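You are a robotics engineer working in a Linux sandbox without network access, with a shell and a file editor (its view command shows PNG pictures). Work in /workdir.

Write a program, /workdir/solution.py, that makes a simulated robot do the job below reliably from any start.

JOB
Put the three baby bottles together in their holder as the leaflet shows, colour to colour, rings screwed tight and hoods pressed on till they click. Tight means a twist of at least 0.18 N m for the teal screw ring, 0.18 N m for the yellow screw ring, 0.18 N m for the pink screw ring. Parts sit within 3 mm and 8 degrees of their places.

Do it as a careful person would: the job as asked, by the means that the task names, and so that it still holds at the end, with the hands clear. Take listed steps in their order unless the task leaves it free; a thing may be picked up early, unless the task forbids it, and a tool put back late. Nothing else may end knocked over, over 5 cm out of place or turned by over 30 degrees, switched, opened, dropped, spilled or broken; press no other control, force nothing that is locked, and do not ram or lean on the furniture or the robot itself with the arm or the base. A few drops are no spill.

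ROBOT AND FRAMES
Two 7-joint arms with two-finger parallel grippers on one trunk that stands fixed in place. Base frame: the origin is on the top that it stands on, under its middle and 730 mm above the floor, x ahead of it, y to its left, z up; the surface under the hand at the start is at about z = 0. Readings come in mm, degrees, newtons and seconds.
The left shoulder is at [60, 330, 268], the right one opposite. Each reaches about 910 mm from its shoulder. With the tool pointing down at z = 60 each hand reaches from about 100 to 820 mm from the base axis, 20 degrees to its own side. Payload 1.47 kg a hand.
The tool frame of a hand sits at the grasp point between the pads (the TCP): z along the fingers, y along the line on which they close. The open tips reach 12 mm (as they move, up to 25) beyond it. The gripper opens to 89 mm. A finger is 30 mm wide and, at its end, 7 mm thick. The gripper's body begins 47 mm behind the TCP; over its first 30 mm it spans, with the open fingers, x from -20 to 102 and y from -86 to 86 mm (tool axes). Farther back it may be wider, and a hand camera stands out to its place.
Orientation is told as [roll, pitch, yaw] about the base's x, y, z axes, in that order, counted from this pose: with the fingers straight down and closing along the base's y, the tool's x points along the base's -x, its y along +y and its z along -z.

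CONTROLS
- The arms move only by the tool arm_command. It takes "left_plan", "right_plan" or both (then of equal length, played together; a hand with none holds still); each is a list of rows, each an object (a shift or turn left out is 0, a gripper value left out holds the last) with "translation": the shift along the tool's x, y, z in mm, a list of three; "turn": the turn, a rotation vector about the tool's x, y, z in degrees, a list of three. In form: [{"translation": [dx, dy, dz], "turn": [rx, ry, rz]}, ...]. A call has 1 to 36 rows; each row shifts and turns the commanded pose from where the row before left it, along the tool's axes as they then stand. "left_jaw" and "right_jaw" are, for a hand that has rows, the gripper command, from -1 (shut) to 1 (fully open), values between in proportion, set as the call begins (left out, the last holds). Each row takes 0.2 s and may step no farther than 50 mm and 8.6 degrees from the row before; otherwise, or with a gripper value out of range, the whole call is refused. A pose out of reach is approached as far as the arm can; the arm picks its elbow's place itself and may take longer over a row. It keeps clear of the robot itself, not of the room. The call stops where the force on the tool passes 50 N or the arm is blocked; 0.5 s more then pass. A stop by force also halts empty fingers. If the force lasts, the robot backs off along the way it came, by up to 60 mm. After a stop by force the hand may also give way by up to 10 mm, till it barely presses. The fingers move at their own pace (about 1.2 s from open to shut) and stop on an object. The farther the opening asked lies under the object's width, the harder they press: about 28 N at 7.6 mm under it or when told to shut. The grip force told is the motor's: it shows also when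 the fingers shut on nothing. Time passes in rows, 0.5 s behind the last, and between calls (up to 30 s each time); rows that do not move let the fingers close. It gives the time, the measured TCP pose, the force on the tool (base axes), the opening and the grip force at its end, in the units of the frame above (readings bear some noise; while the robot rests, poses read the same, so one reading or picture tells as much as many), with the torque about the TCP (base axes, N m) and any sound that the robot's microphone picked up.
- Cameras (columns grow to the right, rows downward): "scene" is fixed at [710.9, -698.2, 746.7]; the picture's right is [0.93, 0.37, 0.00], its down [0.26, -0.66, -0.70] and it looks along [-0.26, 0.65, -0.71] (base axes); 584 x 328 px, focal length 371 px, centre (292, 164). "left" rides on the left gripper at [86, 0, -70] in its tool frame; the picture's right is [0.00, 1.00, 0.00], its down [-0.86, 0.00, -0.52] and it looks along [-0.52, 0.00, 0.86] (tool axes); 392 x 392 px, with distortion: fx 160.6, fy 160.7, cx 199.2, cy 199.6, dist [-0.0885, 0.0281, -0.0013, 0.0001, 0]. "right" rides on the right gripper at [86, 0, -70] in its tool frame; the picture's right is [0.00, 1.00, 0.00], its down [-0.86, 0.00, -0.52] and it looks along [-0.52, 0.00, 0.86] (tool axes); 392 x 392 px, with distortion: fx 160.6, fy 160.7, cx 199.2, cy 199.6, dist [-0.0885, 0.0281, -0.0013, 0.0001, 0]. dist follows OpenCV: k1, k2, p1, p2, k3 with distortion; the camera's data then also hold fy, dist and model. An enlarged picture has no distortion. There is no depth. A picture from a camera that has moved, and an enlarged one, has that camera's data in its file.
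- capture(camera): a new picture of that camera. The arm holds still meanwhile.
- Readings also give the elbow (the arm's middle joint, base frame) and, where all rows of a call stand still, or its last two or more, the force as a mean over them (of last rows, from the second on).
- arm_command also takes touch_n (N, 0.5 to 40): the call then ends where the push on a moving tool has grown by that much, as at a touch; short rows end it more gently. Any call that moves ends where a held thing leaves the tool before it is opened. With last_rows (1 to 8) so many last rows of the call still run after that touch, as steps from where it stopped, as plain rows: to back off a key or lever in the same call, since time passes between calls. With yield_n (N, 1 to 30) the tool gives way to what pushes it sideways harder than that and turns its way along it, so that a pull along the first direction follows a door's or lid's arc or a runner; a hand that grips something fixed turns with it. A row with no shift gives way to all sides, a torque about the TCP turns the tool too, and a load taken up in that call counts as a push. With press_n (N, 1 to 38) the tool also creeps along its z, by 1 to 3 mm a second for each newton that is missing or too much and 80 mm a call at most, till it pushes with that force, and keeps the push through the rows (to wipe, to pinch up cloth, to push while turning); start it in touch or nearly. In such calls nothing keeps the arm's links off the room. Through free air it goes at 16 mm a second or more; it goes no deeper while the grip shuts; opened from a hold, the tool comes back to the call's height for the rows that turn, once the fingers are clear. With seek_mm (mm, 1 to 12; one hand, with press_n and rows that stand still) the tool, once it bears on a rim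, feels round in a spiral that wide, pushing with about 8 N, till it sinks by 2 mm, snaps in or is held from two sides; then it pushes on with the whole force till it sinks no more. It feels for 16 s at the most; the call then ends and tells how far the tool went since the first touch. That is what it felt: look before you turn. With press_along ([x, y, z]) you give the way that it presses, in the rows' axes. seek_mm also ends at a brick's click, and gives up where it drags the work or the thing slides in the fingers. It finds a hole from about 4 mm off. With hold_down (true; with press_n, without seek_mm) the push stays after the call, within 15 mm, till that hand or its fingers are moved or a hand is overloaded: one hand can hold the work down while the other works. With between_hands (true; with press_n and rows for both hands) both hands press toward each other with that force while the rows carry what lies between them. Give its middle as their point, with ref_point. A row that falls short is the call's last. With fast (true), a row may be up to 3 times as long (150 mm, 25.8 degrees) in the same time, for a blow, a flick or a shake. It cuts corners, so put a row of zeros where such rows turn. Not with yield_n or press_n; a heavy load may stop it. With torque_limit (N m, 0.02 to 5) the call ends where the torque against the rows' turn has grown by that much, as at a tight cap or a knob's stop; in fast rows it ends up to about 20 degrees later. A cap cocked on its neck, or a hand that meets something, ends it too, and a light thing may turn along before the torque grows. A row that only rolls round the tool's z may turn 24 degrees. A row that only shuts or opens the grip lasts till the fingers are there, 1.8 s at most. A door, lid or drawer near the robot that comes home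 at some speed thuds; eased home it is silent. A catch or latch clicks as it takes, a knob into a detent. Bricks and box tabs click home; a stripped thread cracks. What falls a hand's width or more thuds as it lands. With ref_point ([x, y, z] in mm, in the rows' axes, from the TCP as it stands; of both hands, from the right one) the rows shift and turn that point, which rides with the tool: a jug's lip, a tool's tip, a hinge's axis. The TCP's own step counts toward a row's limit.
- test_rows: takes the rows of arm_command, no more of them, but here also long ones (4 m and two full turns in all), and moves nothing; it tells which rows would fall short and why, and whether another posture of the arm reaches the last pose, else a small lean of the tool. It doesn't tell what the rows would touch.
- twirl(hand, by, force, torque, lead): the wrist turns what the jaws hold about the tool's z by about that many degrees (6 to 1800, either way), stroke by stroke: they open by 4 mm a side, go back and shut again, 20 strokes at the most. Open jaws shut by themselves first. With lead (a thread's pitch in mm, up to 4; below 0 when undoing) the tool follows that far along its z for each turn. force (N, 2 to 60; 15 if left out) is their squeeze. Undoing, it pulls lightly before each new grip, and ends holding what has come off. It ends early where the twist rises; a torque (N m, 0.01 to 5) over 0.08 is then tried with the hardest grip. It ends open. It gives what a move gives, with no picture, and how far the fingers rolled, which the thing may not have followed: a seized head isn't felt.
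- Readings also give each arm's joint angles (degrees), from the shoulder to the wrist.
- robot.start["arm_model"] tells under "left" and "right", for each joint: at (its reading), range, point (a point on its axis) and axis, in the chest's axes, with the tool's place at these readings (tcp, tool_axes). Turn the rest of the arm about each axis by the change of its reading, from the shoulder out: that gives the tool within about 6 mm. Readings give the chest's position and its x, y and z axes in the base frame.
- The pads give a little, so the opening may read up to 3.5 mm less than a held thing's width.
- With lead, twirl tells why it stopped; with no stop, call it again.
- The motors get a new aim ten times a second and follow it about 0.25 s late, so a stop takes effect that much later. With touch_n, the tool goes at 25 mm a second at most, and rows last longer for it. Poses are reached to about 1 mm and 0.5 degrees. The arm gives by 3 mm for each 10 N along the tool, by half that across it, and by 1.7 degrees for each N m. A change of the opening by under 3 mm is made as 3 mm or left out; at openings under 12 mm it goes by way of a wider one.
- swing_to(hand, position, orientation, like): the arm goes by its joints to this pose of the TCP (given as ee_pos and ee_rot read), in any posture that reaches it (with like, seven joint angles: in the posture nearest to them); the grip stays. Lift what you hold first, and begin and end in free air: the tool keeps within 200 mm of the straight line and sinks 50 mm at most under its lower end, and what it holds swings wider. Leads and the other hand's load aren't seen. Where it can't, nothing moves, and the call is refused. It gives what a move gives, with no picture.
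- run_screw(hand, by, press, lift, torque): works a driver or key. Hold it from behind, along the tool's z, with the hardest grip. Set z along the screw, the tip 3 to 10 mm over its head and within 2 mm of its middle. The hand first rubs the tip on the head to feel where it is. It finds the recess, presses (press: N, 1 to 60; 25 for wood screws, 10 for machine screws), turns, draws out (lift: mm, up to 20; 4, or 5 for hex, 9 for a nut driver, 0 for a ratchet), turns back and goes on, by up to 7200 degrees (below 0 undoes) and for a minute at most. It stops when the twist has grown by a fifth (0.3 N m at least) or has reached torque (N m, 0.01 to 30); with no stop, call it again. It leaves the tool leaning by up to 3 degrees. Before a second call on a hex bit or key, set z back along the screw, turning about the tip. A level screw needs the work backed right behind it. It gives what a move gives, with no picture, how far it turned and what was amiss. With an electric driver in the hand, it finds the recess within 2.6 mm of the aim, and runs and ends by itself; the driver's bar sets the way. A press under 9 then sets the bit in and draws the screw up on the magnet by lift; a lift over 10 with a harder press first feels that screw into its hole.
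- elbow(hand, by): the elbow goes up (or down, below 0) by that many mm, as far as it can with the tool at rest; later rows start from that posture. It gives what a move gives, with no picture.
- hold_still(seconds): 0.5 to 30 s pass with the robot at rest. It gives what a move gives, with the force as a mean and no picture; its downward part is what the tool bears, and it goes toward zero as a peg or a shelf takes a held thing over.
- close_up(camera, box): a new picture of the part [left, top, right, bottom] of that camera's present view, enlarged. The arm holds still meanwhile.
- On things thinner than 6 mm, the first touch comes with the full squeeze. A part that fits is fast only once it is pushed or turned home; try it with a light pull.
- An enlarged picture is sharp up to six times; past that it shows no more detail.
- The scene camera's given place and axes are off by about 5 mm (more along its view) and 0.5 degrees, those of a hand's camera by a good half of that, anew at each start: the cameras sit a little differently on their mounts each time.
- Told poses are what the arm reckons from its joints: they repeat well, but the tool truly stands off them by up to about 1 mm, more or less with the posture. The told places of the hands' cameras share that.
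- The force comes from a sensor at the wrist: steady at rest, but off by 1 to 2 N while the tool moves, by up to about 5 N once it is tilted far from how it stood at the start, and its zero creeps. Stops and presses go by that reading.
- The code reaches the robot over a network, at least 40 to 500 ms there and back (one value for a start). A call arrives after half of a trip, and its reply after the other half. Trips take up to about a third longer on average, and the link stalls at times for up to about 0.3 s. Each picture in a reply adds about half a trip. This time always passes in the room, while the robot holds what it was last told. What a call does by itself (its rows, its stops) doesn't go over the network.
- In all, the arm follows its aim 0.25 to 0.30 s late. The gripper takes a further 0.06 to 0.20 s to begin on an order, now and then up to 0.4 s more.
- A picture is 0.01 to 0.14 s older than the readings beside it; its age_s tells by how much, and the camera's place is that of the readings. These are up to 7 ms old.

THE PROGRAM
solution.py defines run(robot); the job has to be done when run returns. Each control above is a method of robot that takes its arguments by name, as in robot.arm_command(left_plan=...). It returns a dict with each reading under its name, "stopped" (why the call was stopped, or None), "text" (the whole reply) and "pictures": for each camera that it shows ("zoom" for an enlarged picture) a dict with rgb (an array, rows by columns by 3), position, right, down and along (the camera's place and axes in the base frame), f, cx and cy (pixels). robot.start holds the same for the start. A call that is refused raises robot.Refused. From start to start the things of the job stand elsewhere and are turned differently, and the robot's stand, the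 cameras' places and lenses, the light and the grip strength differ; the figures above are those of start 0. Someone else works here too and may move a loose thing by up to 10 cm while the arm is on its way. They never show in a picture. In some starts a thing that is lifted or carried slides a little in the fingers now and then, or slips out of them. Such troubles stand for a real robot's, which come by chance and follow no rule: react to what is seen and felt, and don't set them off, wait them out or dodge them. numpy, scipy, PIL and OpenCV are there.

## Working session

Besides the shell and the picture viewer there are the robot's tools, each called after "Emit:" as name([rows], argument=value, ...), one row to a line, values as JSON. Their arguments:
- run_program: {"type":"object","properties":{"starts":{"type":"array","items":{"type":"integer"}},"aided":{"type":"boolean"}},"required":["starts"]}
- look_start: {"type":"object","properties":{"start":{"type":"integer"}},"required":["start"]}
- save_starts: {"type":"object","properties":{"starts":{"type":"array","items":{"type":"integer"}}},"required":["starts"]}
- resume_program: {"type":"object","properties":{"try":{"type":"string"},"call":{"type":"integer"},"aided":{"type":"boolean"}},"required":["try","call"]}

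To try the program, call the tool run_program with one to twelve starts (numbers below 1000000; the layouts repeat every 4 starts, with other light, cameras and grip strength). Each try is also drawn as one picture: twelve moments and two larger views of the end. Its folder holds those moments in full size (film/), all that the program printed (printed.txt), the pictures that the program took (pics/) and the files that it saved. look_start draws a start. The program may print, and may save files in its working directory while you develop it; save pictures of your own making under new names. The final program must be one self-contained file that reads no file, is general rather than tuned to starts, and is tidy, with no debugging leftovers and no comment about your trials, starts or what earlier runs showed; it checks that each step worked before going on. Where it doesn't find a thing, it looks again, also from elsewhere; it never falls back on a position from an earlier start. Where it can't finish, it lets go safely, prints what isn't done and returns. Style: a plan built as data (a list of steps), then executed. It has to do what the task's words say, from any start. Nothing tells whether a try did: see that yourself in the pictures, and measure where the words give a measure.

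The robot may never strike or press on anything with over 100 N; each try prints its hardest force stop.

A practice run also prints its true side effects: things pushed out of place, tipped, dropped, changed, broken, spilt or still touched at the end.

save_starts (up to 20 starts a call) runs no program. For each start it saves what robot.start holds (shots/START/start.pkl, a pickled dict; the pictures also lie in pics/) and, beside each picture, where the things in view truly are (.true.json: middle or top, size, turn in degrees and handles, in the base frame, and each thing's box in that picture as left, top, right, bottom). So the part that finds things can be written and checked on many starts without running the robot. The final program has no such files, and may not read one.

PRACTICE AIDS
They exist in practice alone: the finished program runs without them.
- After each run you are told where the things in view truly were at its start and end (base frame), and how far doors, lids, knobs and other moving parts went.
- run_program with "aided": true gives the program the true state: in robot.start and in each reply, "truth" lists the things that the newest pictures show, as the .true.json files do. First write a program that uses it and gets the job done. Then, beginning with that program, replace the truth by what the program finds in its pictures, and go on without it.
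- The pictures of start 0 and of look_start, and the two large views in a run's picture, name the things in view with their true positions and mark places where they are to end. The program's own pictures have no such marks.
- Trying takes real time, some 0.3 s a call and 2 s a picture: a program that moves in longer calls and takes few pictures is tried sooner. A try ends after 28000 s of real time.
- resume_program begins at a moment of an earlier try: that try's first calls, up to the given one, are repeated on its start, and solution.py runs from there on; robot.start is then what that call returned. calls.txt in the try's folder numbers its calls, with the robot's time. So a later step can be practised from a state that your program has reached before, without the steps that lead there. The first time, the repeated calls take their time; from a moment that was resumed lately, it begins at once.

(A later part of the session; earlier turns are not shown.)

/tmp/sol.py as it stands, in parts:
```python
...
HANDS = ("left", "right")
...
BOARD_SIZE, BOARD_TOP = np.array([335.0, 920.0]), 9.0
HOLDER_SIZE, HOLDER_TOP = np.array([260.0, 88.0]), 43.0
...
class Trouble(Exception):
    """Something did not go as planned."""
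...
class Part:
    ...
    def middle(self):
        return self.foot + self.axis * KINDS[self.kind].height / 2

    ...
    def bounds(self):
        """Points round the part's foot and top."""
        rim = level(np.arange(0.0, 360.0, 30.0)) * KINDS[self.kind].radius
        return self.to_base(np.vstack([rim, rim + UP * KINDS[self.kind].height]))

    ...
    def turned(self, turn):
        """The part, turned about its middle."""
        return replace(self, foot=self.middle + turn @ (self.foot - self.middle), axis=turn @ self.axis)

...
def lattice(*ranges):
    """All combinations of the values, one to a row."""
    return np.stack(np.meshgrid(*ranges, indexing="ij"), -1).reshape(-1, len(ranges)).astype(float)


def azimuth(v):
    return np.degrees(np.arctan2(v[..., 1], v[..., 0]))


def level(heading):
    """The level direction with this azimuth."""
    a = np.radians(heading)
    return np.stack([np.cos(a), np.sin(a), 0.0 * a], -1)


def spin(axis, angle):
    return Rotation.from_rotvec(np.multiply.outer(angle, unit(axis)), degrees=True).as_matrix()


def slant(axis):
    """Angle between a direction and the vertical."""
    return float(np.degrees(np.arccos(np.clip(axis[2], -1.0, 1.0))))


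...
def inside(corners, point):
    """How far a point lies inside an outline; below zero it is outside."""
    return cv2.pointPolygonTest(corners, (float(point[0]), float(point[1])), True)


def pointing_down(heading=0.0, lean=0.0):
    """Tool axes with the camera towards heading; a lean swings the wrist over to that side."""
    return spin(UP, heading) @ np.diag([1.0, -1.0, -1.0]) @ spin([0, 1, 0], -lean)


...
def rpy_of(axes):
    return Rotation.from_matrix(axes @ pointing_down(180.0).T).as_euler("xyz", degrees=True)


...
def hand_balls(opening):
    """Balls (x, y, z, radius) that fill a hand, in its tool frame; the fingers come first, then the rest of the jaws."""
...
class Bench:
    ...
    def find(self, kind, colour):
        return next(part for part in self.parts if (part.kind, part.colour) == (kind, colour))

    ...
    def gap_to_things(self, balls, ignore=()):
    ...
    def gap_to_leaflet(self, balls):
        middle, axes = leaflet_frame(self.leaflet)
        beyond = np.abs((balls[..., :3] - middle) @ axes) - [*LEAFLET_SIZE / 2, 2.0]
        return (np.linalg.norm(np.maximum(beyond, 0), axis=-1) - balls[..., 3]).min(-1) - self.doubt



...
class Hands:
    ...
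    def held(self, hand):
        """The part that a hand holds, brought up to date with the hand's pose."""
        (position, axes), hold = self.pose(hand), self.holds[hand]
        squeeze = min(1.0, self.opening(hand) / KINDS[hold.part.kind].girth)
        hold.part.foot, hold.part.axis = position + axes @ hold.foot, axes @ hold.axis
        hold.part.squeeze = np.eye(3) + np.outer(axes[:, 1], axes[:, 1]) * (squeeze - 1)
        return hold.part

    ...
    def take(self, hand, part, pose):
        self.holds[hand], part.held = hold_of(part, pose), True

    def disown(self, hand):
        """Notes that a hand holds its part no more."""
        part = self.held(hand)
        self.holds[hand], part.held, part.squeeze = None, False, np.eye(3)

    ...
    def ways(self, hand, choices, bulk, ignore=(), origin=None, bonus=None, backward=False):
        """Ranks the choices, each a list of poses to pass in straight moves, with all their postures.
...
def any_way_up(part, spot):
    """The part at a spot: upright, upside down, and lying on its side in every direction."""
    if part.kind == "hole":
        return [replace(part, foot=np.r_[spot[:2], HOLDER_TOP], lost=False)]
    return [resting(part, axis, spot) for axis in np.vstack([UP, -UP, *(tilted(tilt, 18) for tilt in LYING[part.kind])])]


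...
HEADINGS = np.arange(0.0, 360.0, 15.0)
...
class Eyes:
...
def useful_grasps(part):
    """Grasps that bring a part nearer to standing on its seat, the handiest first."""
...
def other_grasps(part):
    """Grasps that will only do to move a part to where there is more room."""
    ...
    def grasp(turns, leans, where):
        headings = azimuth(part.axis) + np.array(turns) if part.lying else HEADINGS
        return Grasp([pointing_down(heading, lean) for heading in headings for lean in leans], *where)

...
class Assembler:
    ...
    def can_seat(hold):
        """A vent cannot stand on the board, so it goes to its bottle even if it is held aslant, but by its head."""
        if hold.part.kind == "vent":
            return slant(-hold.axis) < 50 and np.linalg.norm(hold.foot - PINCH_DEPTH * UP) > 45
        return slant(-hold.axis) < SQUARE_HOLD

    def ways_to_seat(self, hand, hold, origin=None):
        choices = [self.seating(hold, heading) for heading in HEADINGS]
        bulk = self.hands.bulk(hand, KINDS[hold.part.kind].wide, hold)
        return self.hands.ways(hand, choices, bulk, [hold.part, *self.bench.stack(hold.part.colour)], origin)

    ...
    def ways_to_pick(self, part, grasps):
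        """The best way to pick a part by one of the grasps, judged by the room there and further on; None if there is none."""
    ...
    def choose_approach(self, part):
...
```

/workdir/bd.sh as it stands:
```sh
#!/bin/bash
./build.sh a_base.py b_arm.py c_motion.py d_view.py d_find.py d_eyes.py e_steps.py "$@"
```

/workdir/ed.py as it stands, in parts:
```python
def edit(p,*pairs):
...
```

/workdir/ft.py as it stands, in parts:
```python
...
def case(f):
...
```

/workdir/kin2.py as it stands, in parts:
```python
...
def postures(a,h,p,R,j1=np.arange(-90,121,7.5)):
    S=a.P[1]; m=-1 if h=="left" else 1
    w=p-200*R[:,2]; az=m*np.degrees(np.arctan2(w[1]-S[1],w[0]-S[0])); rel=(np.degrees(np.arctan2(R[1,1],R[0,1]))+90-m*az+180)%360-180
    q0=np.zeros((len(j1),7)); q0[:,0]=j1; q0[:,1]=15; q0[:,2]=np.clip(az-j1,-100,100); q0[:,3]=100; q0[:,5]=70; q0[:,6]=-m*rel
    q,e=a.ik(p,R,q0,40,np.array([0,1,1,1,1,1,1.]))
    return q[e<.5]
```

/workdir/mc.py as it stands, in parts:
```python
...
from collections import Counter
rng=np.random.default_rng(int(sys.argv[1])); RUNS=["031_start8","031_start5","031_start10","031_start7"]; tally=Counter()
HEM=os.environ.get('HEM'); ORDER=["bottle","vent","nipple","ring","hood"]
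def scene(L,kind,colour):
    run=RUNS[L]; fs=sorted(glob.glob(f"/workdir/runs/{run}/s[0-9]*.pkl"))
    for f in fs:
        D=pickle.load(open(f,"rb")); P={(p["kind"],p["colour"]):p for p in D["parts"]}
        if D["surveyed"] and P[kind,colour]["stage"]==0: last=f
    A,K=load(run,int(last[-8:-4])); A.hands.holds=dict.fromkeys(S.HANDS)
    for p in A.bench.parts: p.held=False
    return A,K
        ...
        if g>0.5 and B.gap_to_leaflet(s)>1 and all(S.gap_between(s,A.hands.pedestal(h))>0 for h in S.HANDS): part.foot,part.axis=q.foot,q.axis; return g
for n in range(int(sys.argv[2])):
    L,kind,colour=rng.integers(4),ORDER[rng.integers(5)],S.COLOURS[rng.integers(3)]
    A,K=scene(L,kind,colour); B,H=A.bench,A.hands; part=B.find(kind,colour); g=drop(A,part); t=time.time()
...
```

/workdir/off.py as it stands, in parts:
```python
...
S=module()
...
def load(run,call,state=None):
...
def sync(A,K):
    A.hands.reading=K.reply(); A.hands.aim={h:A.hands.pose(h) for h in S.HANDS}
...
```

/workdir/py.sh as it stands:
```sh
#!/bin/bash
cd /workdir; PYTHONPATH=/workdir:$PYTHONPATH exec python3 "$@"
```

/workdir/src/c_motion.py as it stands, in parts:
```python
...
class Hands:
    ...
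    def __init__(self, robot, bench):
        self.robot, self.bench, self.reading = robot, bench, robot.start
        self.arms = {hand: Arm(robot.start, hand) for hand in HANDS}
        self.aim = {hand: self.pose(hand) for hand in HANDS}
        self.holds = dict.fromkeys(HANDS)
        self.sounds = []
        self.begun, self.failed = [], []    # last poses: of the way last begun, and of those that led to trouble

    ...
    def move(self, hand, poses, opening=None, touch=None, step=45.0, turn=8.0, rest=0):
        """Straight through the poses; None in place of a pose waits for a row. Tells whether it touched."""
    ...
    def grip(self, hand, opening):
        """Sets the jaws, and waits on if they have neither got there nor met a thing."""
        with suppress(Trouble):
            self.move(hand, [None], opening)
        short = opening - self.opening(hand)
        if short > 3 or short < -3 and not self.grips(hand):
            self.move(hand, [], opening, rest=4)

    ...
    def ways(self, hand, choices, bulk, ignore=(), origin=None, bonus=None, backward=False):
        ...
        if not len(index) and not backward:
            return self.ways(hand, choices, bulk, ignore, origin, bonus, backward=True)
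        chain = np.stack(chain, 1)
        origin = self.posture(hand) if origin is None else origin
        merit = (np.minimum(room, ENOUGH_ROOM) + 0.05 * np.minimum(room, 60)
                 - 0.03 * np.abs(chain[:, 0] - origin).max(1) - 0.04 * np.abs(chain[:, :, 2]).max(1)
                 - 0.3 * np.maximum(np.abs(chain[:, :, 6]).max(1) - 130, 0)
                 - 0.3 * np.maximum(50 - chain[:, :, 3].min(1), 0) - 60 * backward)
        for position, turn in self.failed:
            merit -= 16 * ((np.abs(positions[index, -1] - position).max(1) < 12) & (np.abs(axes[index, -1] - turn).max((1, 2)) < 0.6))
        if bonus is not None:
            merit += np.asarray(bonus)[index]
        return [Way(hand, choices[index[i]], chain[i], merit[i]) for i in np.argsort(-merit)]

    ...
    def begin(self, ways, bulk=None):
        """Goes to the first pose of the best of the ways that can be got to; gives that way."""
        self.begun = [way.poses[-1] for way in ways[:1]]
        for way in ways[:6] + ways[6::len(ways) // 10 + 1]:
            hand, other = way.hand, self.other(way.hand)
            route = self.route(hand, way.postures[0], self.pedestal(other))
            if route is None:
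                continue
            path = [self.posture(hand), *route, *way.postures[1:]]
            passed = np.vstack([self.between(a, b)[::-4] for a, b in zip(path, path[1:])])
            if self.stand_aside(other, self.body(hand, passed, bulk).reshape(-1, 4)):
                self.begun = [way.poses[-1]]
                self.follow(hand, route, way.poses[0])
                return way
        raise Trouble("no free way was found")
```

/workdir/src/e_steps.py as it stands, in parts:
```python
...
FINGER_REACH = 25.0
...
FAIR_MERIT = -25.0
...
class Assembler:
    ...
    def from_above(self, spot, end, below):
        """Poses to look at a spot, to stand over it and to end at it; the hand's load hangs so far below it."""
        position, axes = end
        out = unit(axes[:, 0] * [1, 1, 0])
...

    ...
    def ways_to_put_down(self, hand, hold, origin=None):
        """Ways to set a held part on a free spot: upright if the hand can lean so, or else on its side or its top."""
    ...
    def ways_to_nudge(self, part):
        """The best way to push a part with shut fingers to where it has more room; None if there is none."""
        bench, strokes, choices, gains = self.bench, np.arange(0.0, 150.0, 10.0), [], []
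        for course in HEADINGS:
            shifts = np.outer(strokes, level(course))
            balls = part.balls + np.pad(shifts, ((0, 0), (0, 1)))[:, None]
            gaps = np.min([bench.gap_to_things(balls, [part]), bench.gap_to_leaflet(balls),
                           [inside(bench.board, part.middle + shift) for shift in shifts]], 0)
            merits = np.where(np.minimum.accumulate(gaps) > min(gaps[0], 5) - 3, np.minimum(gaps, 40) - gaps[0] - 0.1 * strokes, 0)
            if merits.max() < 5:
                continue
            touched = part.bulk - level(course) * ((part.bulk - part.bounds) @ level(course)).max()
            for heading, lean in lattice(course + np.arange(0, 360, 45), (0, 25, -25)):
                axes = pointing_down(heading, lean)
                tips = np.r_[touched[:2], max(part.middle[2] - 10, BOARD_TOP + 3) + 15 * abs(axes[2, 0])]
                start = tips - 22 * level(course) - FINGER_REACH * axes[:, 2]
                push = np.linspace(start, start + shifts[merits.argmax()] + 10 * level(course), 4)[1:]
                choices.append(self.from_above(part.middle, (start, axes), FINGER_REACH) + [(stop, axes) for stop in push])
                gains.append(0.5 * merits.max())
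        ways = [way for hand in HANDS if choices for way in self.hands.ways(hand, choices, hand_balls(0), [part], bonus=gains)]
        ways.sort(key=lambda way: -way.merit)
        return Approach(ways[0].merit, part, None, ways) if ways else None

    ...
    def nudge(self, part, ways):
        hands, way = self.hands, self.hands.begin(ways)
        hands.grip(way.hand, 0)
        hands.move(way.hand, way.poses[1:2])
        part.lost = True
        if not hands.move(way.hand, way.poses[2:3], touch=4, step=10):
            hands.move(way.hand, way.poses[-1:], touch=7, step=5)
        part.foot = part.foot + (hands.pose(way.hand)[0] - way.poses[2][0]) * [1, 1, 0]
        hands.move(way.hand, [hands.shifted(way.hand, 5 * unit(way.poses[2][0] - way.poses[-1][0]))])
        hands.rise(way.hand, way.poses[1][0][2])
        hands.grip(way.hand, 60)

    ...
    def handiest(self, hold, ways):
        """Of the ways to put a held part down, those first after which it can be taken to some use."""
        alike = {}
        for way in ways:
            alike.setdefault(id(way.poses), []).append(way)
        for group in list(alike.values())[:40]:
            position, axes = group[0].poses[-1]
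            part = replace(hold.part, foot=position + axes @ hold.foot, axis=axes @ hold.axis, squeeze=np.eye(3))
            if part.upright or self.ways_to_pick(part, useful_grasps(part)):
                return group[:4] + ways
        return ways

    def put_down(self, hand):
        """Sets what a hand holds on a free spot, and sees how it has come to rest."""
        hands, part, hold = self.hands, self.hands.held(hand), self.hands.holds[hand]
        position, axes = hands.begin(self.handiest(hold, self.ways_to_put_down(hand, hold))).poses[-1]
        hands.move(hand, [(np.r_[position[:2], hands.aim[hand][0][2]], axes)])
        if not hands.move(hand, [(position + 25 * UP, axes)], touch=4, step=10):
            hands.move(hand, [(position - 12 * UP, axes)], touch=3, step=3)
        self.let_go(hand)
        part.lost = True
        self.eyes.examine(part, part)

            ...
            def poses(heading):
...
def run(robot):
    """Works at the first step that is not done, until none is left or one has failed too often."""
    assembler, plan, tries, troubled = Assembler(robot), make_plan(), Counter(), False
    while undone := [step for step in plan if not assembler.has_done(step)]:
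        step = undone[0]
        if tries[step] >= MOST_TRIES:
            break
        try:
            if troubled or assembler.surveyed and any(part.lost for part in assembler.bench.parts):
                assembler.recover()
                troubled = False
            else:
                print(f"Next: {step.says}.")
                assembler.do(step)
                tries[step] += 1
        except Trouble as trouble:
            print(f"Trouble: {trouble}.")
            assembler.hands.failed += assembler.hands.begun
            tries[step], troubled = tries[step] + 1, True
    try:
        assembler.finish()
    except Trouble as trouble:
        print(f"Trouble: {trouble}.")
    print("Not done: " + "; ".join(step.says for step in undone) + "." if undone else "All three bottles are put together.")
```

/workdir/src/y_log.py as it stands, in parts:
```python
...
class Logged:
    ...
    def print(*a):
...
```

```bash
cd /workdir; cat > /tmp/e.py <<'E'
from ed import edit
edit("e_steps.py",
(("        bench, strokes, choices, gains = self.bench, np.arange(0.0, 150.0","        ways = [way for hand in HANDS if choices for way in self.hands.ways(hand, choices, hand_balls(0), [part], bonus=gains)]"),
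'''        bench, strokes, choices, gains = self.bench, np.arange(0.0, 230.0, 10.0), [], []
        heights = [max(part.middle[2] - 10, BOARD_TOP + 3)] + [HOLDER_TOP + 5] * int(part.bounds[:, 2].max() > HOLDER_TOP + 12)
        for course in azimuth(part.axis) + HEADINGS:
            shifts = np.outer(strokes, level(course))
            balls = part.balls + np.pad(shifts, ((0, 0), (0, 1)))[:, None]
            gaps = np.min([bench.gap_to_things(balls, [part]), bench.gap_to_leaflet(balls),
                           [inside(bench.board, part.middle + shift) for shift in shifts]], 0)
            merits = np.where(np.minimum.accumulate(gaps) > min(gaps[0], 5) - 3, np.minimum(gaps, 40) - gaps[0] - 0.1 * strokes, 0)
            if merits.max() < 5:
                continue
            touched = part.bulk - level(course) * ((part.bulk - part.bounds) @ level(course)).max()
            for heading, lean, height in lattice(course + np.arange(0, 360, 45), (0, 25, -25), heights):
                axes = pointing_down(heading, lean)
                tips = np.r_[touched[:2], height + 15 * abs(axes[2, 0])]
                clear = 7 + np.abs(level(course) @ axes[:, :2]) @ [15, 7]
                start = tips - clear * level(course) - FINGER_REACH * axes[:, 2]
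                push = np.linspace(start, start + shifts[merits.argmax()] + 7 * level(course), 4)[1:]
                choices.append(self.from_above(part.middle, (start, axes), FINGER_REACH) + [(stop, axes) for stop in push])
                gains.append(0.5 * merits.max())
'''))
E
./py.sh /tmp/e.py; cat ed.py; sed -n '/def ways_to_nudge/,/def approaches/p' src/e_steps.py
cat > /tmp/d1.py <<'E'
from off import *
for run,call in (("041_start44",150),("041_start46",150)):
    A,K=load(run,call); B=A.bench
    part=B.find("bottle","yellow"); t=time.time()
    a=A.ways_to_nudge(part); print(time.time()-t)
    if a:
        for w in a.ways[:60:6]: print(w.hand,round(w.merit,1),w.poses[2][0],w.poses[-1][0],S.rpy_of(w.poses[2][1]))
E
./py.sh /tmp/d1.py
```

```text
def edit(p,*pairs):
    p="/workdir/src/"+p; s=open(p).read()
    for a,b in pairs:
        if isinstance(a,tuple):
            i=s.index(a[0]); j=s.index(a[1],i) if a[1] else len(s); s=s[:i]+b+s[j:]
        else:
            assert s.count(a)==1,(p,a,s.count(a)); s=s.replace(a,b)
    open(p,'w').write(s)
    def ways_to_nudge(self, part):
        """The best way to push a part with shut fingers to where it has more room; None if there is none."""
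        bench, strokes, choices, gains = self.bench, np.arange(0.0, 230.0, 10.0), [], []
        heights = [max(part.middle[2] - 10, BOARD_TOP + 3)] + [HOLDER_TOP + 5] * int(part.bounds[:, 2].max() > HOLDER_TOP + 12)
        for course in azimuth(part.axis) + HEADINGS:
            shifts = np.outer(strokes, level(course))
            balls = part.balls + np.pad(shifts, ((0, 0), (0, 1)))[:, None]
            gaps = np.min([bench.gap_to_things(balls, [part]), bench.gap_to_leaflet(balls),
                           [inside(bench.board, part.middle + shift) for shift in shifts]], 0)
            merits = np.where(np.minimum.accumulate(gaps) > min(gaps[0], 5) - 3, np.minimum(gaps, 40) - gaps[0] - 0.1 * strokes, 0)
            if merits.max() < 5:
                continue
            touched = part.bulk - level(course) * ((part.bulk - part.bounds) @ level(course)).max()
            for heading, lean, height in lattice(course + np.arange(0, 360, 45), (0, 25, -25), heights):
                axes = pointing_down(heading, lean)
                tips = np.r_[touched[:2], height + 15 * abs(axes[2, 0])]
                clear = 7 + np.abs(level(course) @ axes[:, :2]) @ [15, 7]
                start = tips - clear * level(course) - FINGER_REACH * axes[:, 2]
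                push = np.linspace(start, start + shifts[merits.argmax()] + 7 * level(course), 4)[1:]
                choices.append(self.from_above(part.middle, (start, axes), FINGER_REACH) + [(stop, axes) for stop in push])
                gains.append(0.5 * merits.max())
        ways = [way for hand in HANDS if choices for way in self.hands.ways(hand, choices, hand_balls(0), [part], bonus=gains)]
        ways.sort(key=lambda way: -way.merit)
        return Approach(ways[0].merit, part, None, ways) if ways else None

    def approaches(self, part):
6.59040379524231
left 21.3 [ 385.2 -141.9   77. ] [350.1 -19.9  77. ] [   0.    25.  -163.9]
right 19.4 [ 388.2 -141.1   77. ] [353.1 -19.1  77. ] [ -0.  -25.  -28.9]
left 18.8 [380.2  -6.9  77. ] [359.3 -91.4  77. ] [  0.   25.  166.1]
left 18.5 [439.9 -31.1  77. ] [399.6 -55.4  77. ] [   0.   -25.  -148.9]
left 18.3 [430.4 -61.4  77. ] [393.4 -62.1  77. ] [  -0.   -25.  -133.9]
left 18.1 [ 388.2 -141.1   77. ] [353.1 -19.1  77. ] [  0.   25.  151.1]
right 18.1 [430.6 -49.   77. ] [390.4 -73.3  77. ] [  0.   25.  -58.9]
left 17.9 [421.8 -42.   77. ] [381.5 -66.3  77. ] [   0.    25.  -148.9]
left 17.9 [383.2  -7.6  77. ] [362.3 -92.   77. ] [   0.    25.  -148.9]
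right 17.8 [415.4 -61.7  77. ] [378.4 -62.4  77. ] [ -0.  -25.  -43.9]
6.36797571182251
left 19.0 [328.6 -88.3  77. ] [ 379.1 -159.2   77. ] [ -0.  -25.   -9.6]
left 18.0 [328.6 -88.3  77. ] [ 379.1 -159.2   77. ] [ -0.  -25.   -9.6]
left 16.7 [393.6 -98.   77. ] [ 378.3 -131.7   77. ] [ -0.  -25.   20.4]
left 16.3 [393.6 -98.   77. ] [ 378.3 -131.7   77. ] [ -0.  -25.   20.4]
left 16.0 [328.6 -88.3  77. ] [ 379.1 -159.2   77. ] [ -0.  -25.   -9.6]
left 15.8 [ 399.3 -111.3   77. ] [ 375.7 -139.8   77. ] [ -0.  -25.    5.4]
right 15.6 [328.6 -88.3  77. ] [ 379.1 -159.2   77. ] [  0.   25.  170.4]
left 15.5 [363.  -85.4  77. ] [ 367.5 -132.2   77. ] [ -0.  -25.    5.4]
left 15.4 [ 399.3 -111.3   77. ] [ 375.7 -139.8   77. ] [ -0.  -25.    5.4]
right 15.3 [390.8 -96.8  77. ] [ 375.4 -130.5   77. ] [  0.   25.  155.4]
```

```bash
cd /workdir; cat > /tmp/e.py <<'E'
from ed import edit
edit("e_steps.py",
("""        for course in azimuth(part.axis) + HEADINGS:
            shifts = np.outer(strokes, level(course))""","""        for course, squareness in zip(azimuth(part.axis) + HEADINGS, np.cos(np.radians(4 * HEADINGS))):
            shifts = np.outer(strokes, level(course))"""),
("gains.append(0.5 * merits.max())","gains.append(0.7 * merits.max() + 4 * squareness - 8)"))
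E
./py.sh /tmp/e.py; ./py.sh /tmp/d1.py | cut -c1-100; cat runs/041_start47/printed.txt | head -20; grep -n "##" runs/041_start47/log.txt | sed -n 1,60p | cut -c1-200 | tail -40
```

```text
6.165098667144775
right 20.0 [411.5 -69.2  77. ] [374.5 -69.9  77. ] [ -0.  -25.    1.1]
left 19.6 [415.3 -58.6  77. ] [378.3 -59.3  77. ] [  0.  -25.  -88.9]
right 19.2 [415.4 -61.7  77. ] [378.4 -62.4  77. ] [ -0.  -25.  -43.9]
left 18.9 [430.4 -61.4  77. ] [393.4 -62.1  77. ] [  -0.   -25.  -133.9]
left 18.7 [ 385.2 -141.9   77. ] [350.1 -19.9  77. ] [   0.    25.  -163.9]
right 18.5 [415.3 -58.6  77. ] [378.3 -59.3  77. ] [  0.  -25.  -88.9]
right 18.2 [415.3 -58.6  77. ] [378.3 -59.3  77. ] [  0.  -25.  -88.9]
right 18.0 [415.4 -61.7  77. ] [378.4 -62.4  77. ] [ -0.  -25.  -43.9]
right 17.8 [415.3 -58.6  77. ] [378.3 -59.3  77. ] [  0.  -25.  -88.9]
right 17.7 [415.3 -58.6  77. ] [378.3 -59.3  77. ] [  0.  -25.  -88.9]
6.251339435577393
right 16.2 [ 399.3 -111.3   77. ] [ 375.7 -139.8   77. ] [   0.    25.  -174.6]
right 15.1 [393.6 -98.   77. ] [ 378.3 -131.7   77. ] [   0.    25.  -159.6]
right 14.9 [393.6 -98.   77. ] [ 378.3 -131.7   77. ] [   0.    25.  -159.6]
left 14.5 [390.8 -96.8  77. ] [ 375.4 -130.5   77. ] [ -0.  -25.  -24.6]
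left 14.3 [399.8 -84.5  77. ] [ 384.5 -118.1   77. ] [  0.   25.  110.4]
right 14.2 [393.6 -98.   77. ] [ 378.3 -131.7   77. ] [   0.    25.  -159.6]
right 14.0 [ 396.8 -109.4   77. ] [ 373.3 -137.9   77. ] [ -0.  -25.  -39.6]
left 13.9 [399.8 -84.5  77. ] [ 384.5 -118.1   77. ] [  0.   25.  110.4]
right 13.8 [ 396.8 -109.4   77. ] [ 373.3 -137.9   77. ] [  0.   25.  140.4]
right 13.7 [ 396.8 -109.4   77. ] [ 373.3 -137.9   77. ] [  0.   25.  140.4]
[132 221] Trouble: the right hand stopped: stopped (right hand): the held thing left the tool; the commanded pose is now the measured one.
[287 551] Trouble: the right hand stopped: stopped in row 8 (right hand): the held thing left the tool; the commanded pose is now the measured one.
[422 828] Not done: put a vent into the teal bottle; put a vent into the yellow bottle; put a vent into the pink bottle; set a nipple on the teal bottle; set a nipple on the yellow bottle; set a nipple on the pink bottle; set the teal ring on; screw the teal ring down; tighten the teal ring; set the yellow ring on; screw the yellow ring down; tighten the yellow ring; set the pink ring on; screw the pink ring down; tighten the pink ring; set the teal hood on; press the teal hood till it clicks; set the yellow hood on; press the yellow hood till it clicks; set the pink hood on; press the pink hood till it clicks.
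[422 828] real: 949 s, cpu 107 s
1:## Next: find the parts.
44:## Next: stand the teal bottle in its hole.
69:## Next: stand the yellow bottle in its hole.
90:## LAID yellow bottle at [359.0, 82.0, 9.0] tilt 0 edge 45
115:## Next: stand the yellow bottle in its hole.
148:## Next: stand the pink bottle in its hole.
175:## Next: put a vent into the teal bottle.
190:## Trouble: the right hand stopped: stopped (right hand): the held thing left the tool; the commanded pose is now the measured one.
215:## Next: put a vent into the teal bottle.
236:## Next: put a vent into the teal bottle.
256:## Next: put a vent into the teal bottle.
276:## Next: put a vent into the teal bottle.
295:## Next: put a vent into the teal bottle.
315:## Next: put a vent into the teal bottle.
335:## Next: put a vent into the teal bottle.
354:## Next: put a vent into the teal bottle.
374:## Next: put a vent into the teal bottle.
388:## Trouble: the right hand stopped: stopped in row 8 (right hand): the held thing left the tool; the commanded pose is now the measured one.
402:## Next: put a vent into the teal bottle.
421:## Next: put a vent into the teal bottle.
441:## Next: put a vent into the teal bottle.
461:## Next: put a vent into the teal bottle.
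481:## Next: put a vent into the teal bottle.
500:## Next: put a vent into the teal bottle.
519:## Next: put a vent into the teal bottle.
538:## Next: put a vent into the teal bottle.
560:## Not done: put a vent into the teal bottle; put a vent into the yellow bottle; put a vent into the pink bottle; set a nipple on the teal bottle; set a nipple on the yellow bottle; set a nipple o
561:## real: 949 s, cpu 107 s
```

```bash
cd /workdir; sed -n 215,256p runs/041_start47/log.txt | cut -c1-210; cat > /tmp/d2.py <<'E'
from off import *
A,K=load("041_start47",int(sys.argv[1])); B=A.bench
part=B.find("vent","teal"); print(part.foot,part.axis*100,part.middle,B.holder,B.board.tolist(),B.leaflet)
for g in S.useful_grasps(part):
    a=A.ways_to_pick(part,[g]); print("useful",S.rpy_of(g.axes[0]),a and (a.merit,a.ways[0].hand,a.ways[0].merit))
for g in S.other_grasps(part):
    a=A.ways_to_pick(part,[g]); print("other",g.along,a and (a.merit,a.ways[0].hand,a.ways[0].merit,S.rpy_of(a.ways[0].poses[-1][1])))
E
ls runs/041_start47/s*.pkl | tr '\n' ' '; ./py.sh /tmp/d2.py 185
```

```text
## Next: put a vent into the teal bottle.
150 [264] r swing  p[356.4,144.2,132.1] r[-0.2,14.9,-0.8] F[-1.2,0.6,0.1] M[-0.08,-0.18,0.03] w50.0 g0.1 J[48,29,6,93,10,67,-130]  
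151 close_up right 
   fit_resting vent teal m 1.87 at [239.3, 146.1, 37.0] tilt 105 az -0 err [0.6, 0.9, 0.0] true tilt 106 yaw -62.0
152 [266] r arm_c {plan: 2,jaw: 52} p[304.6,145.0,131.9] r[-0.2,14.8,-0.6] F[-0.7,0.1,-0.1] M[-0.02,-0.12,0.02] w50.0 g0.1 J[51,24,8,101,10,63,-126]  
153 [270] r arm_c {plan: 10,touch_n: 5} p[304.5,145.8,38.2] r[-0.2,14.9,-0.5] F[-1.1,0.4,0.3] M[-0.04,-0.18,0.03] w50.0 g0.1 J[52,33,8,104,11,52,-129]  
154 [272] r arm_c {plan: 1,jaw: 31} p[304.5,145.8,38.5] r[-0.2,14.9,-0.5] F[-1.0,0.3,0.5] M[-0.04,-0.16,0.03] w38.9 g26.3 J[52,33,8,104,11,52,-129]  
155 [273] r arm_c {plan: 1} p[303.1,145.0,78.1] r[-0.2,14.9,-0.5] F[-0.9,0.7,-0.2] M[-0.1,-0.13,0.03] w38.9 g26.6 J[51,28,8,104,11,56,-128]  
156 close_up right 
   fit_held vent teal m 2.12 at [238.6, 145.9, 75.8] tilt 107 az -1 err [0.7, 0.6, -0.7] true tilt 106 yaw -61.0
157 [276] r swing  p[302.7,146.1,170.4] r[-0.2,14.9,-0.5] F[-0.6,0.3,0.3] M[-0.03,-0.11,0.02] w38.9 g26.7 J[50,21,9,98,10,69,-125]  
158 [277] r swing  p[659.9,-164.7,170.9] r[0.3,-16.1,-30.0] F[0.9,-0.7,0.0] M[0.09,0.16,0.0] w38.9 g26.4 J[19,25,0,97,-16,48,-122]  
159 [278] r swing  p[660.2,-163.2,152.8] r[0.2,-16.0,-29.9] F[0.4,-0.1,0.0] M[0.01,0.09,0.0] w38.9 g26.5 J[19,26,0,98,-16,46,-121]  
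160 [280] r arm_c {plan: 2} p[600.8,-129.9,152.9] r[0.2,-16.1,-29.9] F[0.9,-0.4,0.1] M[0.06,0.15,0.0] w38.9 g26.9 J[23,18,1,109,-19,44,-113]  
161 [283] r arm_c {plan: 8,touch_n: 4} p[601.2,-129.1,74.0] r[0.2,-16.0,-29.8] F[0.5,-0.3,0.4] M[0.05,0.09,0.01] w38.9 g26.3 J[24,26,0,112,-23,34,-109]  
162 [287] r arm_c {plan: 13,touch_n: 3} p[601.0,-129.3,48.1] r[0.2,-16.0,-29.9] F[0.0,-0.5,0.9] M[0.05,0.07,0.01] w38.9 g26.7 J[24,29,-1,112,-24,31,-107] stopped in row 12 (right hand): the force on the tool ch
163 [288] r arm_c {plan: 1,jaw: 56} p[601.1,-129.2,48.0] r[0.2,-16.0,-29.9] F[0.5,-0.3,0.4] M[0.05,0.09,0.0] w55.4 g0.1 J[24,29,-1,112,-24,31,-107]  
164 [289] r arm_c {plan: 2} p[600.3,-129.3,99.7] r[0.2,-16.0,-29.8] F[0.4,-0.3,0.1] M[0.06,0.07,0.02] w55.4 g0.1 J[22,23,1,111,-22,37,-110]  
165 [291] r swing  p[582.0,-134.4,170.5] r[-0.1,0.0,-89.9] F[-0.2,0.1,0.3] M[-0.01,-0.03,-0.01] w55.4 g0.1 J[38,21,-20,101,8,60,-75]  
166 close_up right 
   fit_fallen vent teal m 1.88 at [553.1, -101.6, 13.0] tilt 76 az -29 err [0.4, 0.4, -0.7] true tilt 75 yaw -146.0
## Next: put a vent into the teal bottle.
167 [296] r swing  p[660.5,-162.1,151.5] r[0.0,-14.8,-29.3] F[0.0,-0.4,0.0] M[0.06,0.0,0.02] w55.4 g0.1 J[19,27,0,97,-15,47,-123]  
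168 close_up right 
   fit_resting vent teal m 1.84 at [553.5, -101.5, 12.8] tilt 75 az -30 err [0.6, 0.5, -0.5] true tilt 75 yaw -146.0
169 [298] r arm_c {plan: 2,jaw: 52} p[601.5,-129.3,151.2] r[0.1,-15.0,-29.5] F[0.5,-0.3,0.2] M[0.04,0.09,0.0] w51.5 g0.1 J[23,19,1,108,-18,45,-115]  
170 [303] r arm_c {plan: 11,touch_n: 5} p[601.7,-128.3,47.9] r[0.1,-14.8,-29.4] F[0.3,-0.2,0.4] M[0.03,0.08,0.0] w51.5 g0.1 J[23,30,0,111,-22,32,-110]  
171 [305] r arm_c {plan: 1,jaw: 31} p[601.8,-128.2,48.4] r[0.1,-14.8,-29.5] F[-0.4,-0.5,2.9] M[0.0,0.09,0.0] w38.9 g25.9 J[23,30,0,111,-22,32,-110]  
172 [306] r arm_c {plan: 3} p[600.6,-129.0,160.4] r[0.1,-14.8,-29.4] F[-0.2,0.4,-0.3] M[-0.06,-0.03,0.0] w38.9 g26.1 J[21,18,3,108,-18,46,-115]  
173 close_up right 
   fit_held vent teal m 1.53 at [555.2, -103.1, 124.3] tilt 76 az -29 err [2.5, -1.0, -1.4] true tilt 75 yaw -145.0
174 [309] r swing  p[657.7,-161.8,153.4] r[0.0,-14.8,-29.9] F[-0.1,-0.1,0.0] M[0.02,0.01,0.01] w38.9 g26.5 J[17,26,2,98,-16,48,-121] want [20,26,-1,98,-15,47,-122]  
175 [311] r arm_c {plan: 2} p[599.4,-128.7,154.5] r[0.1,-14.8,-29.9] F[0.2,-0.3,0.0] M[0.04,0.04,0.01] w38.9 g26.5 J[21,19,4,108,-18,46,-114]  
176 [314] r arm_c {plan: 8,touch_n: 4} p[599.1,-128.8,76.4] r[0.1,-14.8,-29.9] F[0.5,-0.2,0.1] M[0.03,0.1,0.0] w38.9 g26.4 J[24,26,0,112,-21,35,-111]  
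177 [318] r arm_c {plan: 13,touch_n: 3} p[599.9,-128.3,48.2] r[0.1,-14.8,-29.9] F[0.0,-0.4,0.8] M[0.05,0.07,0.01] w38.9 g26.4 J[24,29,-1,112,-22,32,-109] stopped in row 13 (right hand): the force on the tool ch
178 [319] r arm_c {plan: 1,jaw: 56} p[600.0,-128.3,48.2] r[0.1,-14.8,-29.9] F[0.3,-0.2,0.1] M[0.03,0.06,0.01] w55.4 g0.1 J[24,29,-1,112,-22,32,-109]  
179 [320] r arm_c {plan: 2} p[599.4,-128.6,98.2] r[0.1,-14.8,-30.0] F[0.6,-0.5,-0.1] M[0.07,0.09,0.01] w55.4 g0.0 J[22,24,1,111,-20,38,-112]  
180 [323] r swing  p[568.5,-497.4,350.6] r[0.9,-7.2,-99.2] F[0.2,0.2,0.1] M[-0.02,0.02,-0.01] w55.4 g0.0 J[13,12,-33,85,-1,83,-100]  
181 [326] l swing  p[590.9,-105.3,169.2] r[0.1,-0.2,60.2] F[-0.5,-0.9,0.0] M[0.14,-0.08,-0.01] w69.5 g0.0 J[49,52,-20,51,16,79,-87]  
182 close_up left 
   fit_fallen vent teal m 1.64 at [550.7, -101.2, 12.9] tilt 75 az -29 err [-0.1, -0.1, -0.5] true tilt 75 yaw -145.0
## Next: put a vent into the teal bottle.
runs/041_start47/s0000.pkl runs/041_start47/s0025.pkl runs/041_start47/s0043.pkl runs/041_start47/s0075.pkl runs/041_start47/s0101.pkl runs/041_start47/s0121.pkl runs/041_start47/s0149.pkl runs/041_start47/s0166.pkl runs/041_start47/s0182.pkl runs/041_start47/s0198.pkl runs/041_start47/s0213.pkl runs/041_start47/s0229.pkl runs/041_start47/s0245.pkl runs/041_start47/s0260.pkl runs/041_start47/s0276.pkl runs/041_start47/s0296.pkl runs/041_start47/s0311.pkl runs/041_start47/s0327.pkl runs/041_start47/s0343.pkl runs/041_start47/s0359.pkl runs/041_start47/s0374.pkl runs/041_start47/s0389.pkl runs/041_start47/s0404.pkl runs/041_start47/start.pkl [ 550.7 -101.2   12.9] [ 84.3 -47.3  25.6] [ 578.9 -117.1   21.5] [443.7 129.7  43. ] [[661.4840087890625, 581.4577026367188], [637.4011840820312, -338.2270202636719], [302.5159912109375, -329.4577331542969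], [326.5987854003906, 590.2269897460938]] [258.3 -19.7   5. ]
useful [  0.   55.  -29.3] None
useful [ -0.  -35.  150.7] (np.float64(-56.106639387112864), 'right', np.float64(-71.27794425119774))
useful [  0.   45.  -29.3] None
other 62 (np.float64(33.10736686335626), 'right', np.float64(18.032034133481066), array([ -0. , -15. , -29.3]))
other 22.0 (np.float64(33.683442300745554), 'right', np.float64(18.76538229514033), array([  0. ,   0. , -29.3]))
other 33.5 (np.float64(28.30840869702478), 'left', np.float64(16.40761029510965), array([ 0. , 45. , 60.7]))
```

```bash
cd /workdir; cat > /tmp/e.py <<'E'
from ed import edit
edit("e_steps.py",
(("        for group in list(alike.values())[:40]:","    def put_down(self, hand):"),
'''        most, first = FAIR_MERIT, []
        for group in alike.values():
            position, axes = group[0].poses[-1]
            part = replace(hold.part, foot=position + axes @ hold.foot, axis=axes @ hold.axis, squeeze=np.eye(3))
            if part.upright or most > 10:
                break
            onward = self.ways_to_pick(part, useful_grasps(part))
            if onward and onward.merit > most:
                most, first = onward.merit, group[:4]
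        return first + ways

'''),
("""        position, axes = hands.begin(self.handiest(hold, self.ways_to_put_down(hand, hold))).poses[-1]
""","""        position, axes = hands.begin(self.handiest(hold, self.ways_to_put_down(hand, hold))).poses[-1]
        hands.shun_last_way()
"""),
("""        hands.grip(way.hand, 0)
        hands.move(way.hand, way.poses[1:2])
""","""        hands.shun_last_way()
        hands.grip(way.hand, 0)
        hands.move(way.hand, way.poses[1:2])
"""),
("assembler.hands.failed += assembler.hands.begun","assembler.hands.shun_last_way()"))
edit("c_motion.py",
("self.begun, self.failed = [], []    # last poses: of the way last begun, and of those that led to trouble",
 "self.begun, self.shunned = [], []   # last poses: of the way last begun, and of ways better not taken again"),
("for position, turn in self.failed:","for position, turn in self.shunned:"),
("""        raise Trouble("no free way was found")
""","""        raise Trouble("no free way was found")

    def shun_last_way(self):
        self.shunned += self.begun
"""))
E
./py.sh /tmp/e.py; grep -n "failed" src/*.py; (time ./py.sh mc.py 101 40) > /tmp/mc1.txt 2>&1 & (HEM=1 ./py.sh mc.py 102 30) > /tmp/mc2.txt 2>&1; wait; cut -c1-260 /tmp/mc1.txt /tmp/mc2.txt
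```

```text
src/e_steps.py:544:    """Works at the first step that is not done, until none is left or one has failed too often."""
ok   L2 nipple yellow at [525. -81.  21.] tilt 114 az 11 gap 3 holder 31 ['r:nudge [ 64. -43.] 3', 'r lean 0 along 8 w 52 -> 114', 'l lean 55 along 11 w 50 -> 24', 'l lean 0 along 11 w 50'] 6s
ok   L3 bottle teal at [ 356. -141.   35.] tilt 90 az -30 gap 12 holder 147 ['r:bottle lean 0 along 72 w 63 -> 0', 'r lean 15 along 48 w 63 -> 90', 'r lean 35 along 57 w 70 -> 0', 'l lean 0 along 57 w 70'] 13s
FAIL L0 vent teal at [ 371. -225.   42.] tilt 180 az -180 gap 43 holder 63 ['r lean 55 along 22 w 26 -> 90', 'no free way was found'] 3s
ok   L0 nipple teal at [ 499. -153.   21.] tilt 114 az 120 gap 5 holder 17 ['r:nudge [-90. -90.] 18', 'r lean 15 along 8 w 52 -> 114', 'l lean 55 along 11 w 50 -> 24', 'l lean 0 along 11 w 50'] 8s
ok   L1 ring pink at [563. 298.  35.] tilt 90 az 144 gap 3 holder 175 ['l:hood lean 0 along 28 w 70 -> 0', 'l lean 15 along 10 w 35 -> 90', 'r lean 55 along 11 w 64 -> 0', 'r lean 0 along 18 w 64'] 9s
ok   L2 bottle teal at [ 750. -339.   35.] tilt 90 az -147 gap 5 holder 307 ['r:nudge [-12. -24.] -64', 'r lean 15 along 72 w 63 -> 90', 'l lean 55 along 57 w 70 -> 0', 'l lean 0 along 57 w 70'] 5s
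[(('bottle', True, 1), 2), (('bottle', True, 2), 5), (('bottle', True, 3), 6), (('bottle', True, 4), 2), (('hood', True, 2), 3), (('nipple', True, 2), 2), (('nipple', True, 3), 3), (('nipple', True, 4), 2), (('ring', True, 1), 1), (('ring', True, 2), 4), (('ri

real	2m27.195s
user	2m25.426s
sys	0m2.180s
ok   L2 nipple pink at [209.  99.  21.] tilt 114 az 105 gap 1 holder 126 ['r:ring lean 0 along 18 w 64 -> 0', 'r lean 35 along 11 w 50 -> 25', 'l lean 0 along 11 w 50'] 3s
ok   L1 nipple yellow at [367. 155.  21.] tilt 114 az 82 gap 1 holder 21 ['l:nudge [ 7. 47.] 14', 'l lean 35 along 11 w 50 -> 24', 'r lean 0 along 11 w 50'] 6s
ok   L2 nipple pink at [205.  80.  21.] tilt 114 az -126 gap 2 holder 115 ['r:ring lean 0 along 18 w 64 -> 0', 'l lean 35 along 11 w 50 -> 24', 'r lean 0 along 11 w 50'] 3s
ok   L2 ring pink at [401.  20.  35.] tilt 90 az 37 gap 1 holder 15 ['r:nudge [107. -46.] 16', 'l lean 55 along 11 w 64 -> 0', 'l lean 0 along 18 w 64'] 9s
ok   L0 nipple yellow at [435. 115.  21.] tilt 114 az -127 gap 6 holder 23 ['l:ring lean 0 along 18 w 64 -> 0', 'l:nudge [-86.  11.] 15', 'l lean 35 along 11 w 50 -> 24', 'l lean 0 along 11 w 50'] 7s
ok   L1 nipple pink at [384. 164.  21.] tilt 114 az -3 gap 6 holder 18 ['l:nudge [-56. -12.] 14', 'l lean 15 along 8 w 52 -> 115', 'l lean 35 along 11 w 50 -> 24', 'r lean 0 along 11 w 50'] 8s
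FAIL L3 vent pink at [505. 180.  22.] tilt 76 az 79 gap 2 holder 17 ['neither hand can get at the vent for the pink bottle'] 5s
[(('bottle', True, 2), 2), (('bottle', True, 3), 6), (('hood', True, 1), 1), (('hood', True, 2), 3), (('hood', True, 3), 2), (('nipple', True, 3), 3), (('nipple', True, 4), 2), (('ring', True, 3), 7), (('vent', False, 1), 1), (('vent', True, 1), 1), (('vent', 
```

```bash
cd /workdir; python3 - <<'E'
s=open("mc.py").read()
s=s.replace('for n in range(int(sys.argv[2])):\n    L,kind,colour','def case(L,kind,colour,mid,tilt,az):\n    A,K=scene(L,kind,colour); part=A.bench.find(kind,colour); P=S.any_way_up(part,np.r_[mid[:2],9 if S.inside(A.bench.board,mid)>0 else 0])\n    q=P[0] if tilt<30 else P[1] if tilt>150 else P[2].turned(S.spin(S.UP,az)); part.foot,part.axis=q.foot,q.axis; return A,K,part\nfor n in range(int(sys.argv[2]) if __name__=="__main__" else 0):\n    L,kind,colour')
s=s.replace('rng=np.random.default_rng(int(sys.argv[1]))','rng=np.random.default_rng(int(sys.argv[1]) if __name__=="__main__" else 0)')
open("mc.py","w").write(s)
E
cat > /tmp/d3.py <<'E'
from mc import *
import traceback
A,K,part=case(0,"vent","teal",np.array([371.,-225,42]),180,0); H=A.hands
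a=A.choose_approach(part); print(a.merit,a.grasp.along,a.ways[0].hand,len(a.ways)); w=H.begin(a.ways); h=w.hand; print(w.postures, w.poses[-1][0],S.rpy_of(w.poses[-1][1]))
H.take(h,part,w.poses[-1]); hold=H.holds[h]; K.q[h]=w.postures[1]; K.w[h]=a.grasp.shut+9; sync(A,K); H.held(h)
ways=A.handiest(hold,A.ways_to_put_down(h,hold)); print(len(ways),[round(w.merit) for w in ways[:8]])
w=H.begin(ways); print(w.postures, w.poses[-1][0],S.rpy_of(w.poses[-1][1])); K.q[h]=w.postures[-1]; sync(A,K); H.disown(h); tg=part
sl=S.slant(tg.axis); P=S.any_way_up(tg,np.r_[tg.middle[:2],9]); q=P[0] if sl<35 else P[1] if sl>145 else P[2].turned(S.spin(S.UP,S.azimuth(tg.axis)))
tg.foot,tg.axis=q.foot,q.axis; K.q[h]=w.postures[1]; K.w[h]=70; sync(A,K)
a=A.choose_approach(part); print(a.merit,a.grasp.along,a.ways[0].hand,len(a.ways),a.ways[0].postures)
w=H.begin(a.ways); h=w.hand
H.take(h,part,w.poses[-1]); hold=H.holds[h]; K.q[h]=w.postures[1]; K.w[h]=a.grasp.shut+9; sync(A,K); H.held(h)
print(A.can_seat(hold),len(A.ways_to_seat(h,hold)))
E
./py.sh /tmp/d3.py
```

```text
[]
35.86963902970039 22.0 right 28
[[  40.   -65.8  -73.7  163.5   -8.1   48.3  -84.3]
 [  49.   -63.4  -72.1  166.6   -6.1   37.1  -80. ]
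 [  68.7  -56.7 -103.8  166.8   -9.9   18.   -97.7]] [ 367.  -240.    64.9] [   0.   55. -105.]
222 [21, 20, 20, 19, 21, 21, 21, 20]
[[ 30.  -17.3 -23.7 153.2 -49.9  60.  -49.7]
 [ 37.1 -12.6 -16.8 149.1 -40.7  64.2 -43.6]
 [ 36.3   3.2 -18.8 151.1 -45.8  47.9 -34.6]] [ 376.5 -333.6   45.8] [  0. -35. -90.]
13.130666023165073 65.0 right 1 [[-100.    20.6   57.4  126.6   23.2   81.2 -140.2]
 [-101.8   12.6   63.2  134.2   31.4   79.  -142.9]
 [ -92.2   35.4   52.7  135.7   16.8   59.  -139.4]]Traceback (most recent call last):
  File "/tmp/d3.py", line 11, in <module>
    w=H.begin(a.ways); h=w.hand
  File "/tmp/sol.py", line 765, in begin
    raise Trouble("no free way was found")
sol.Trouble: no free way was found
```

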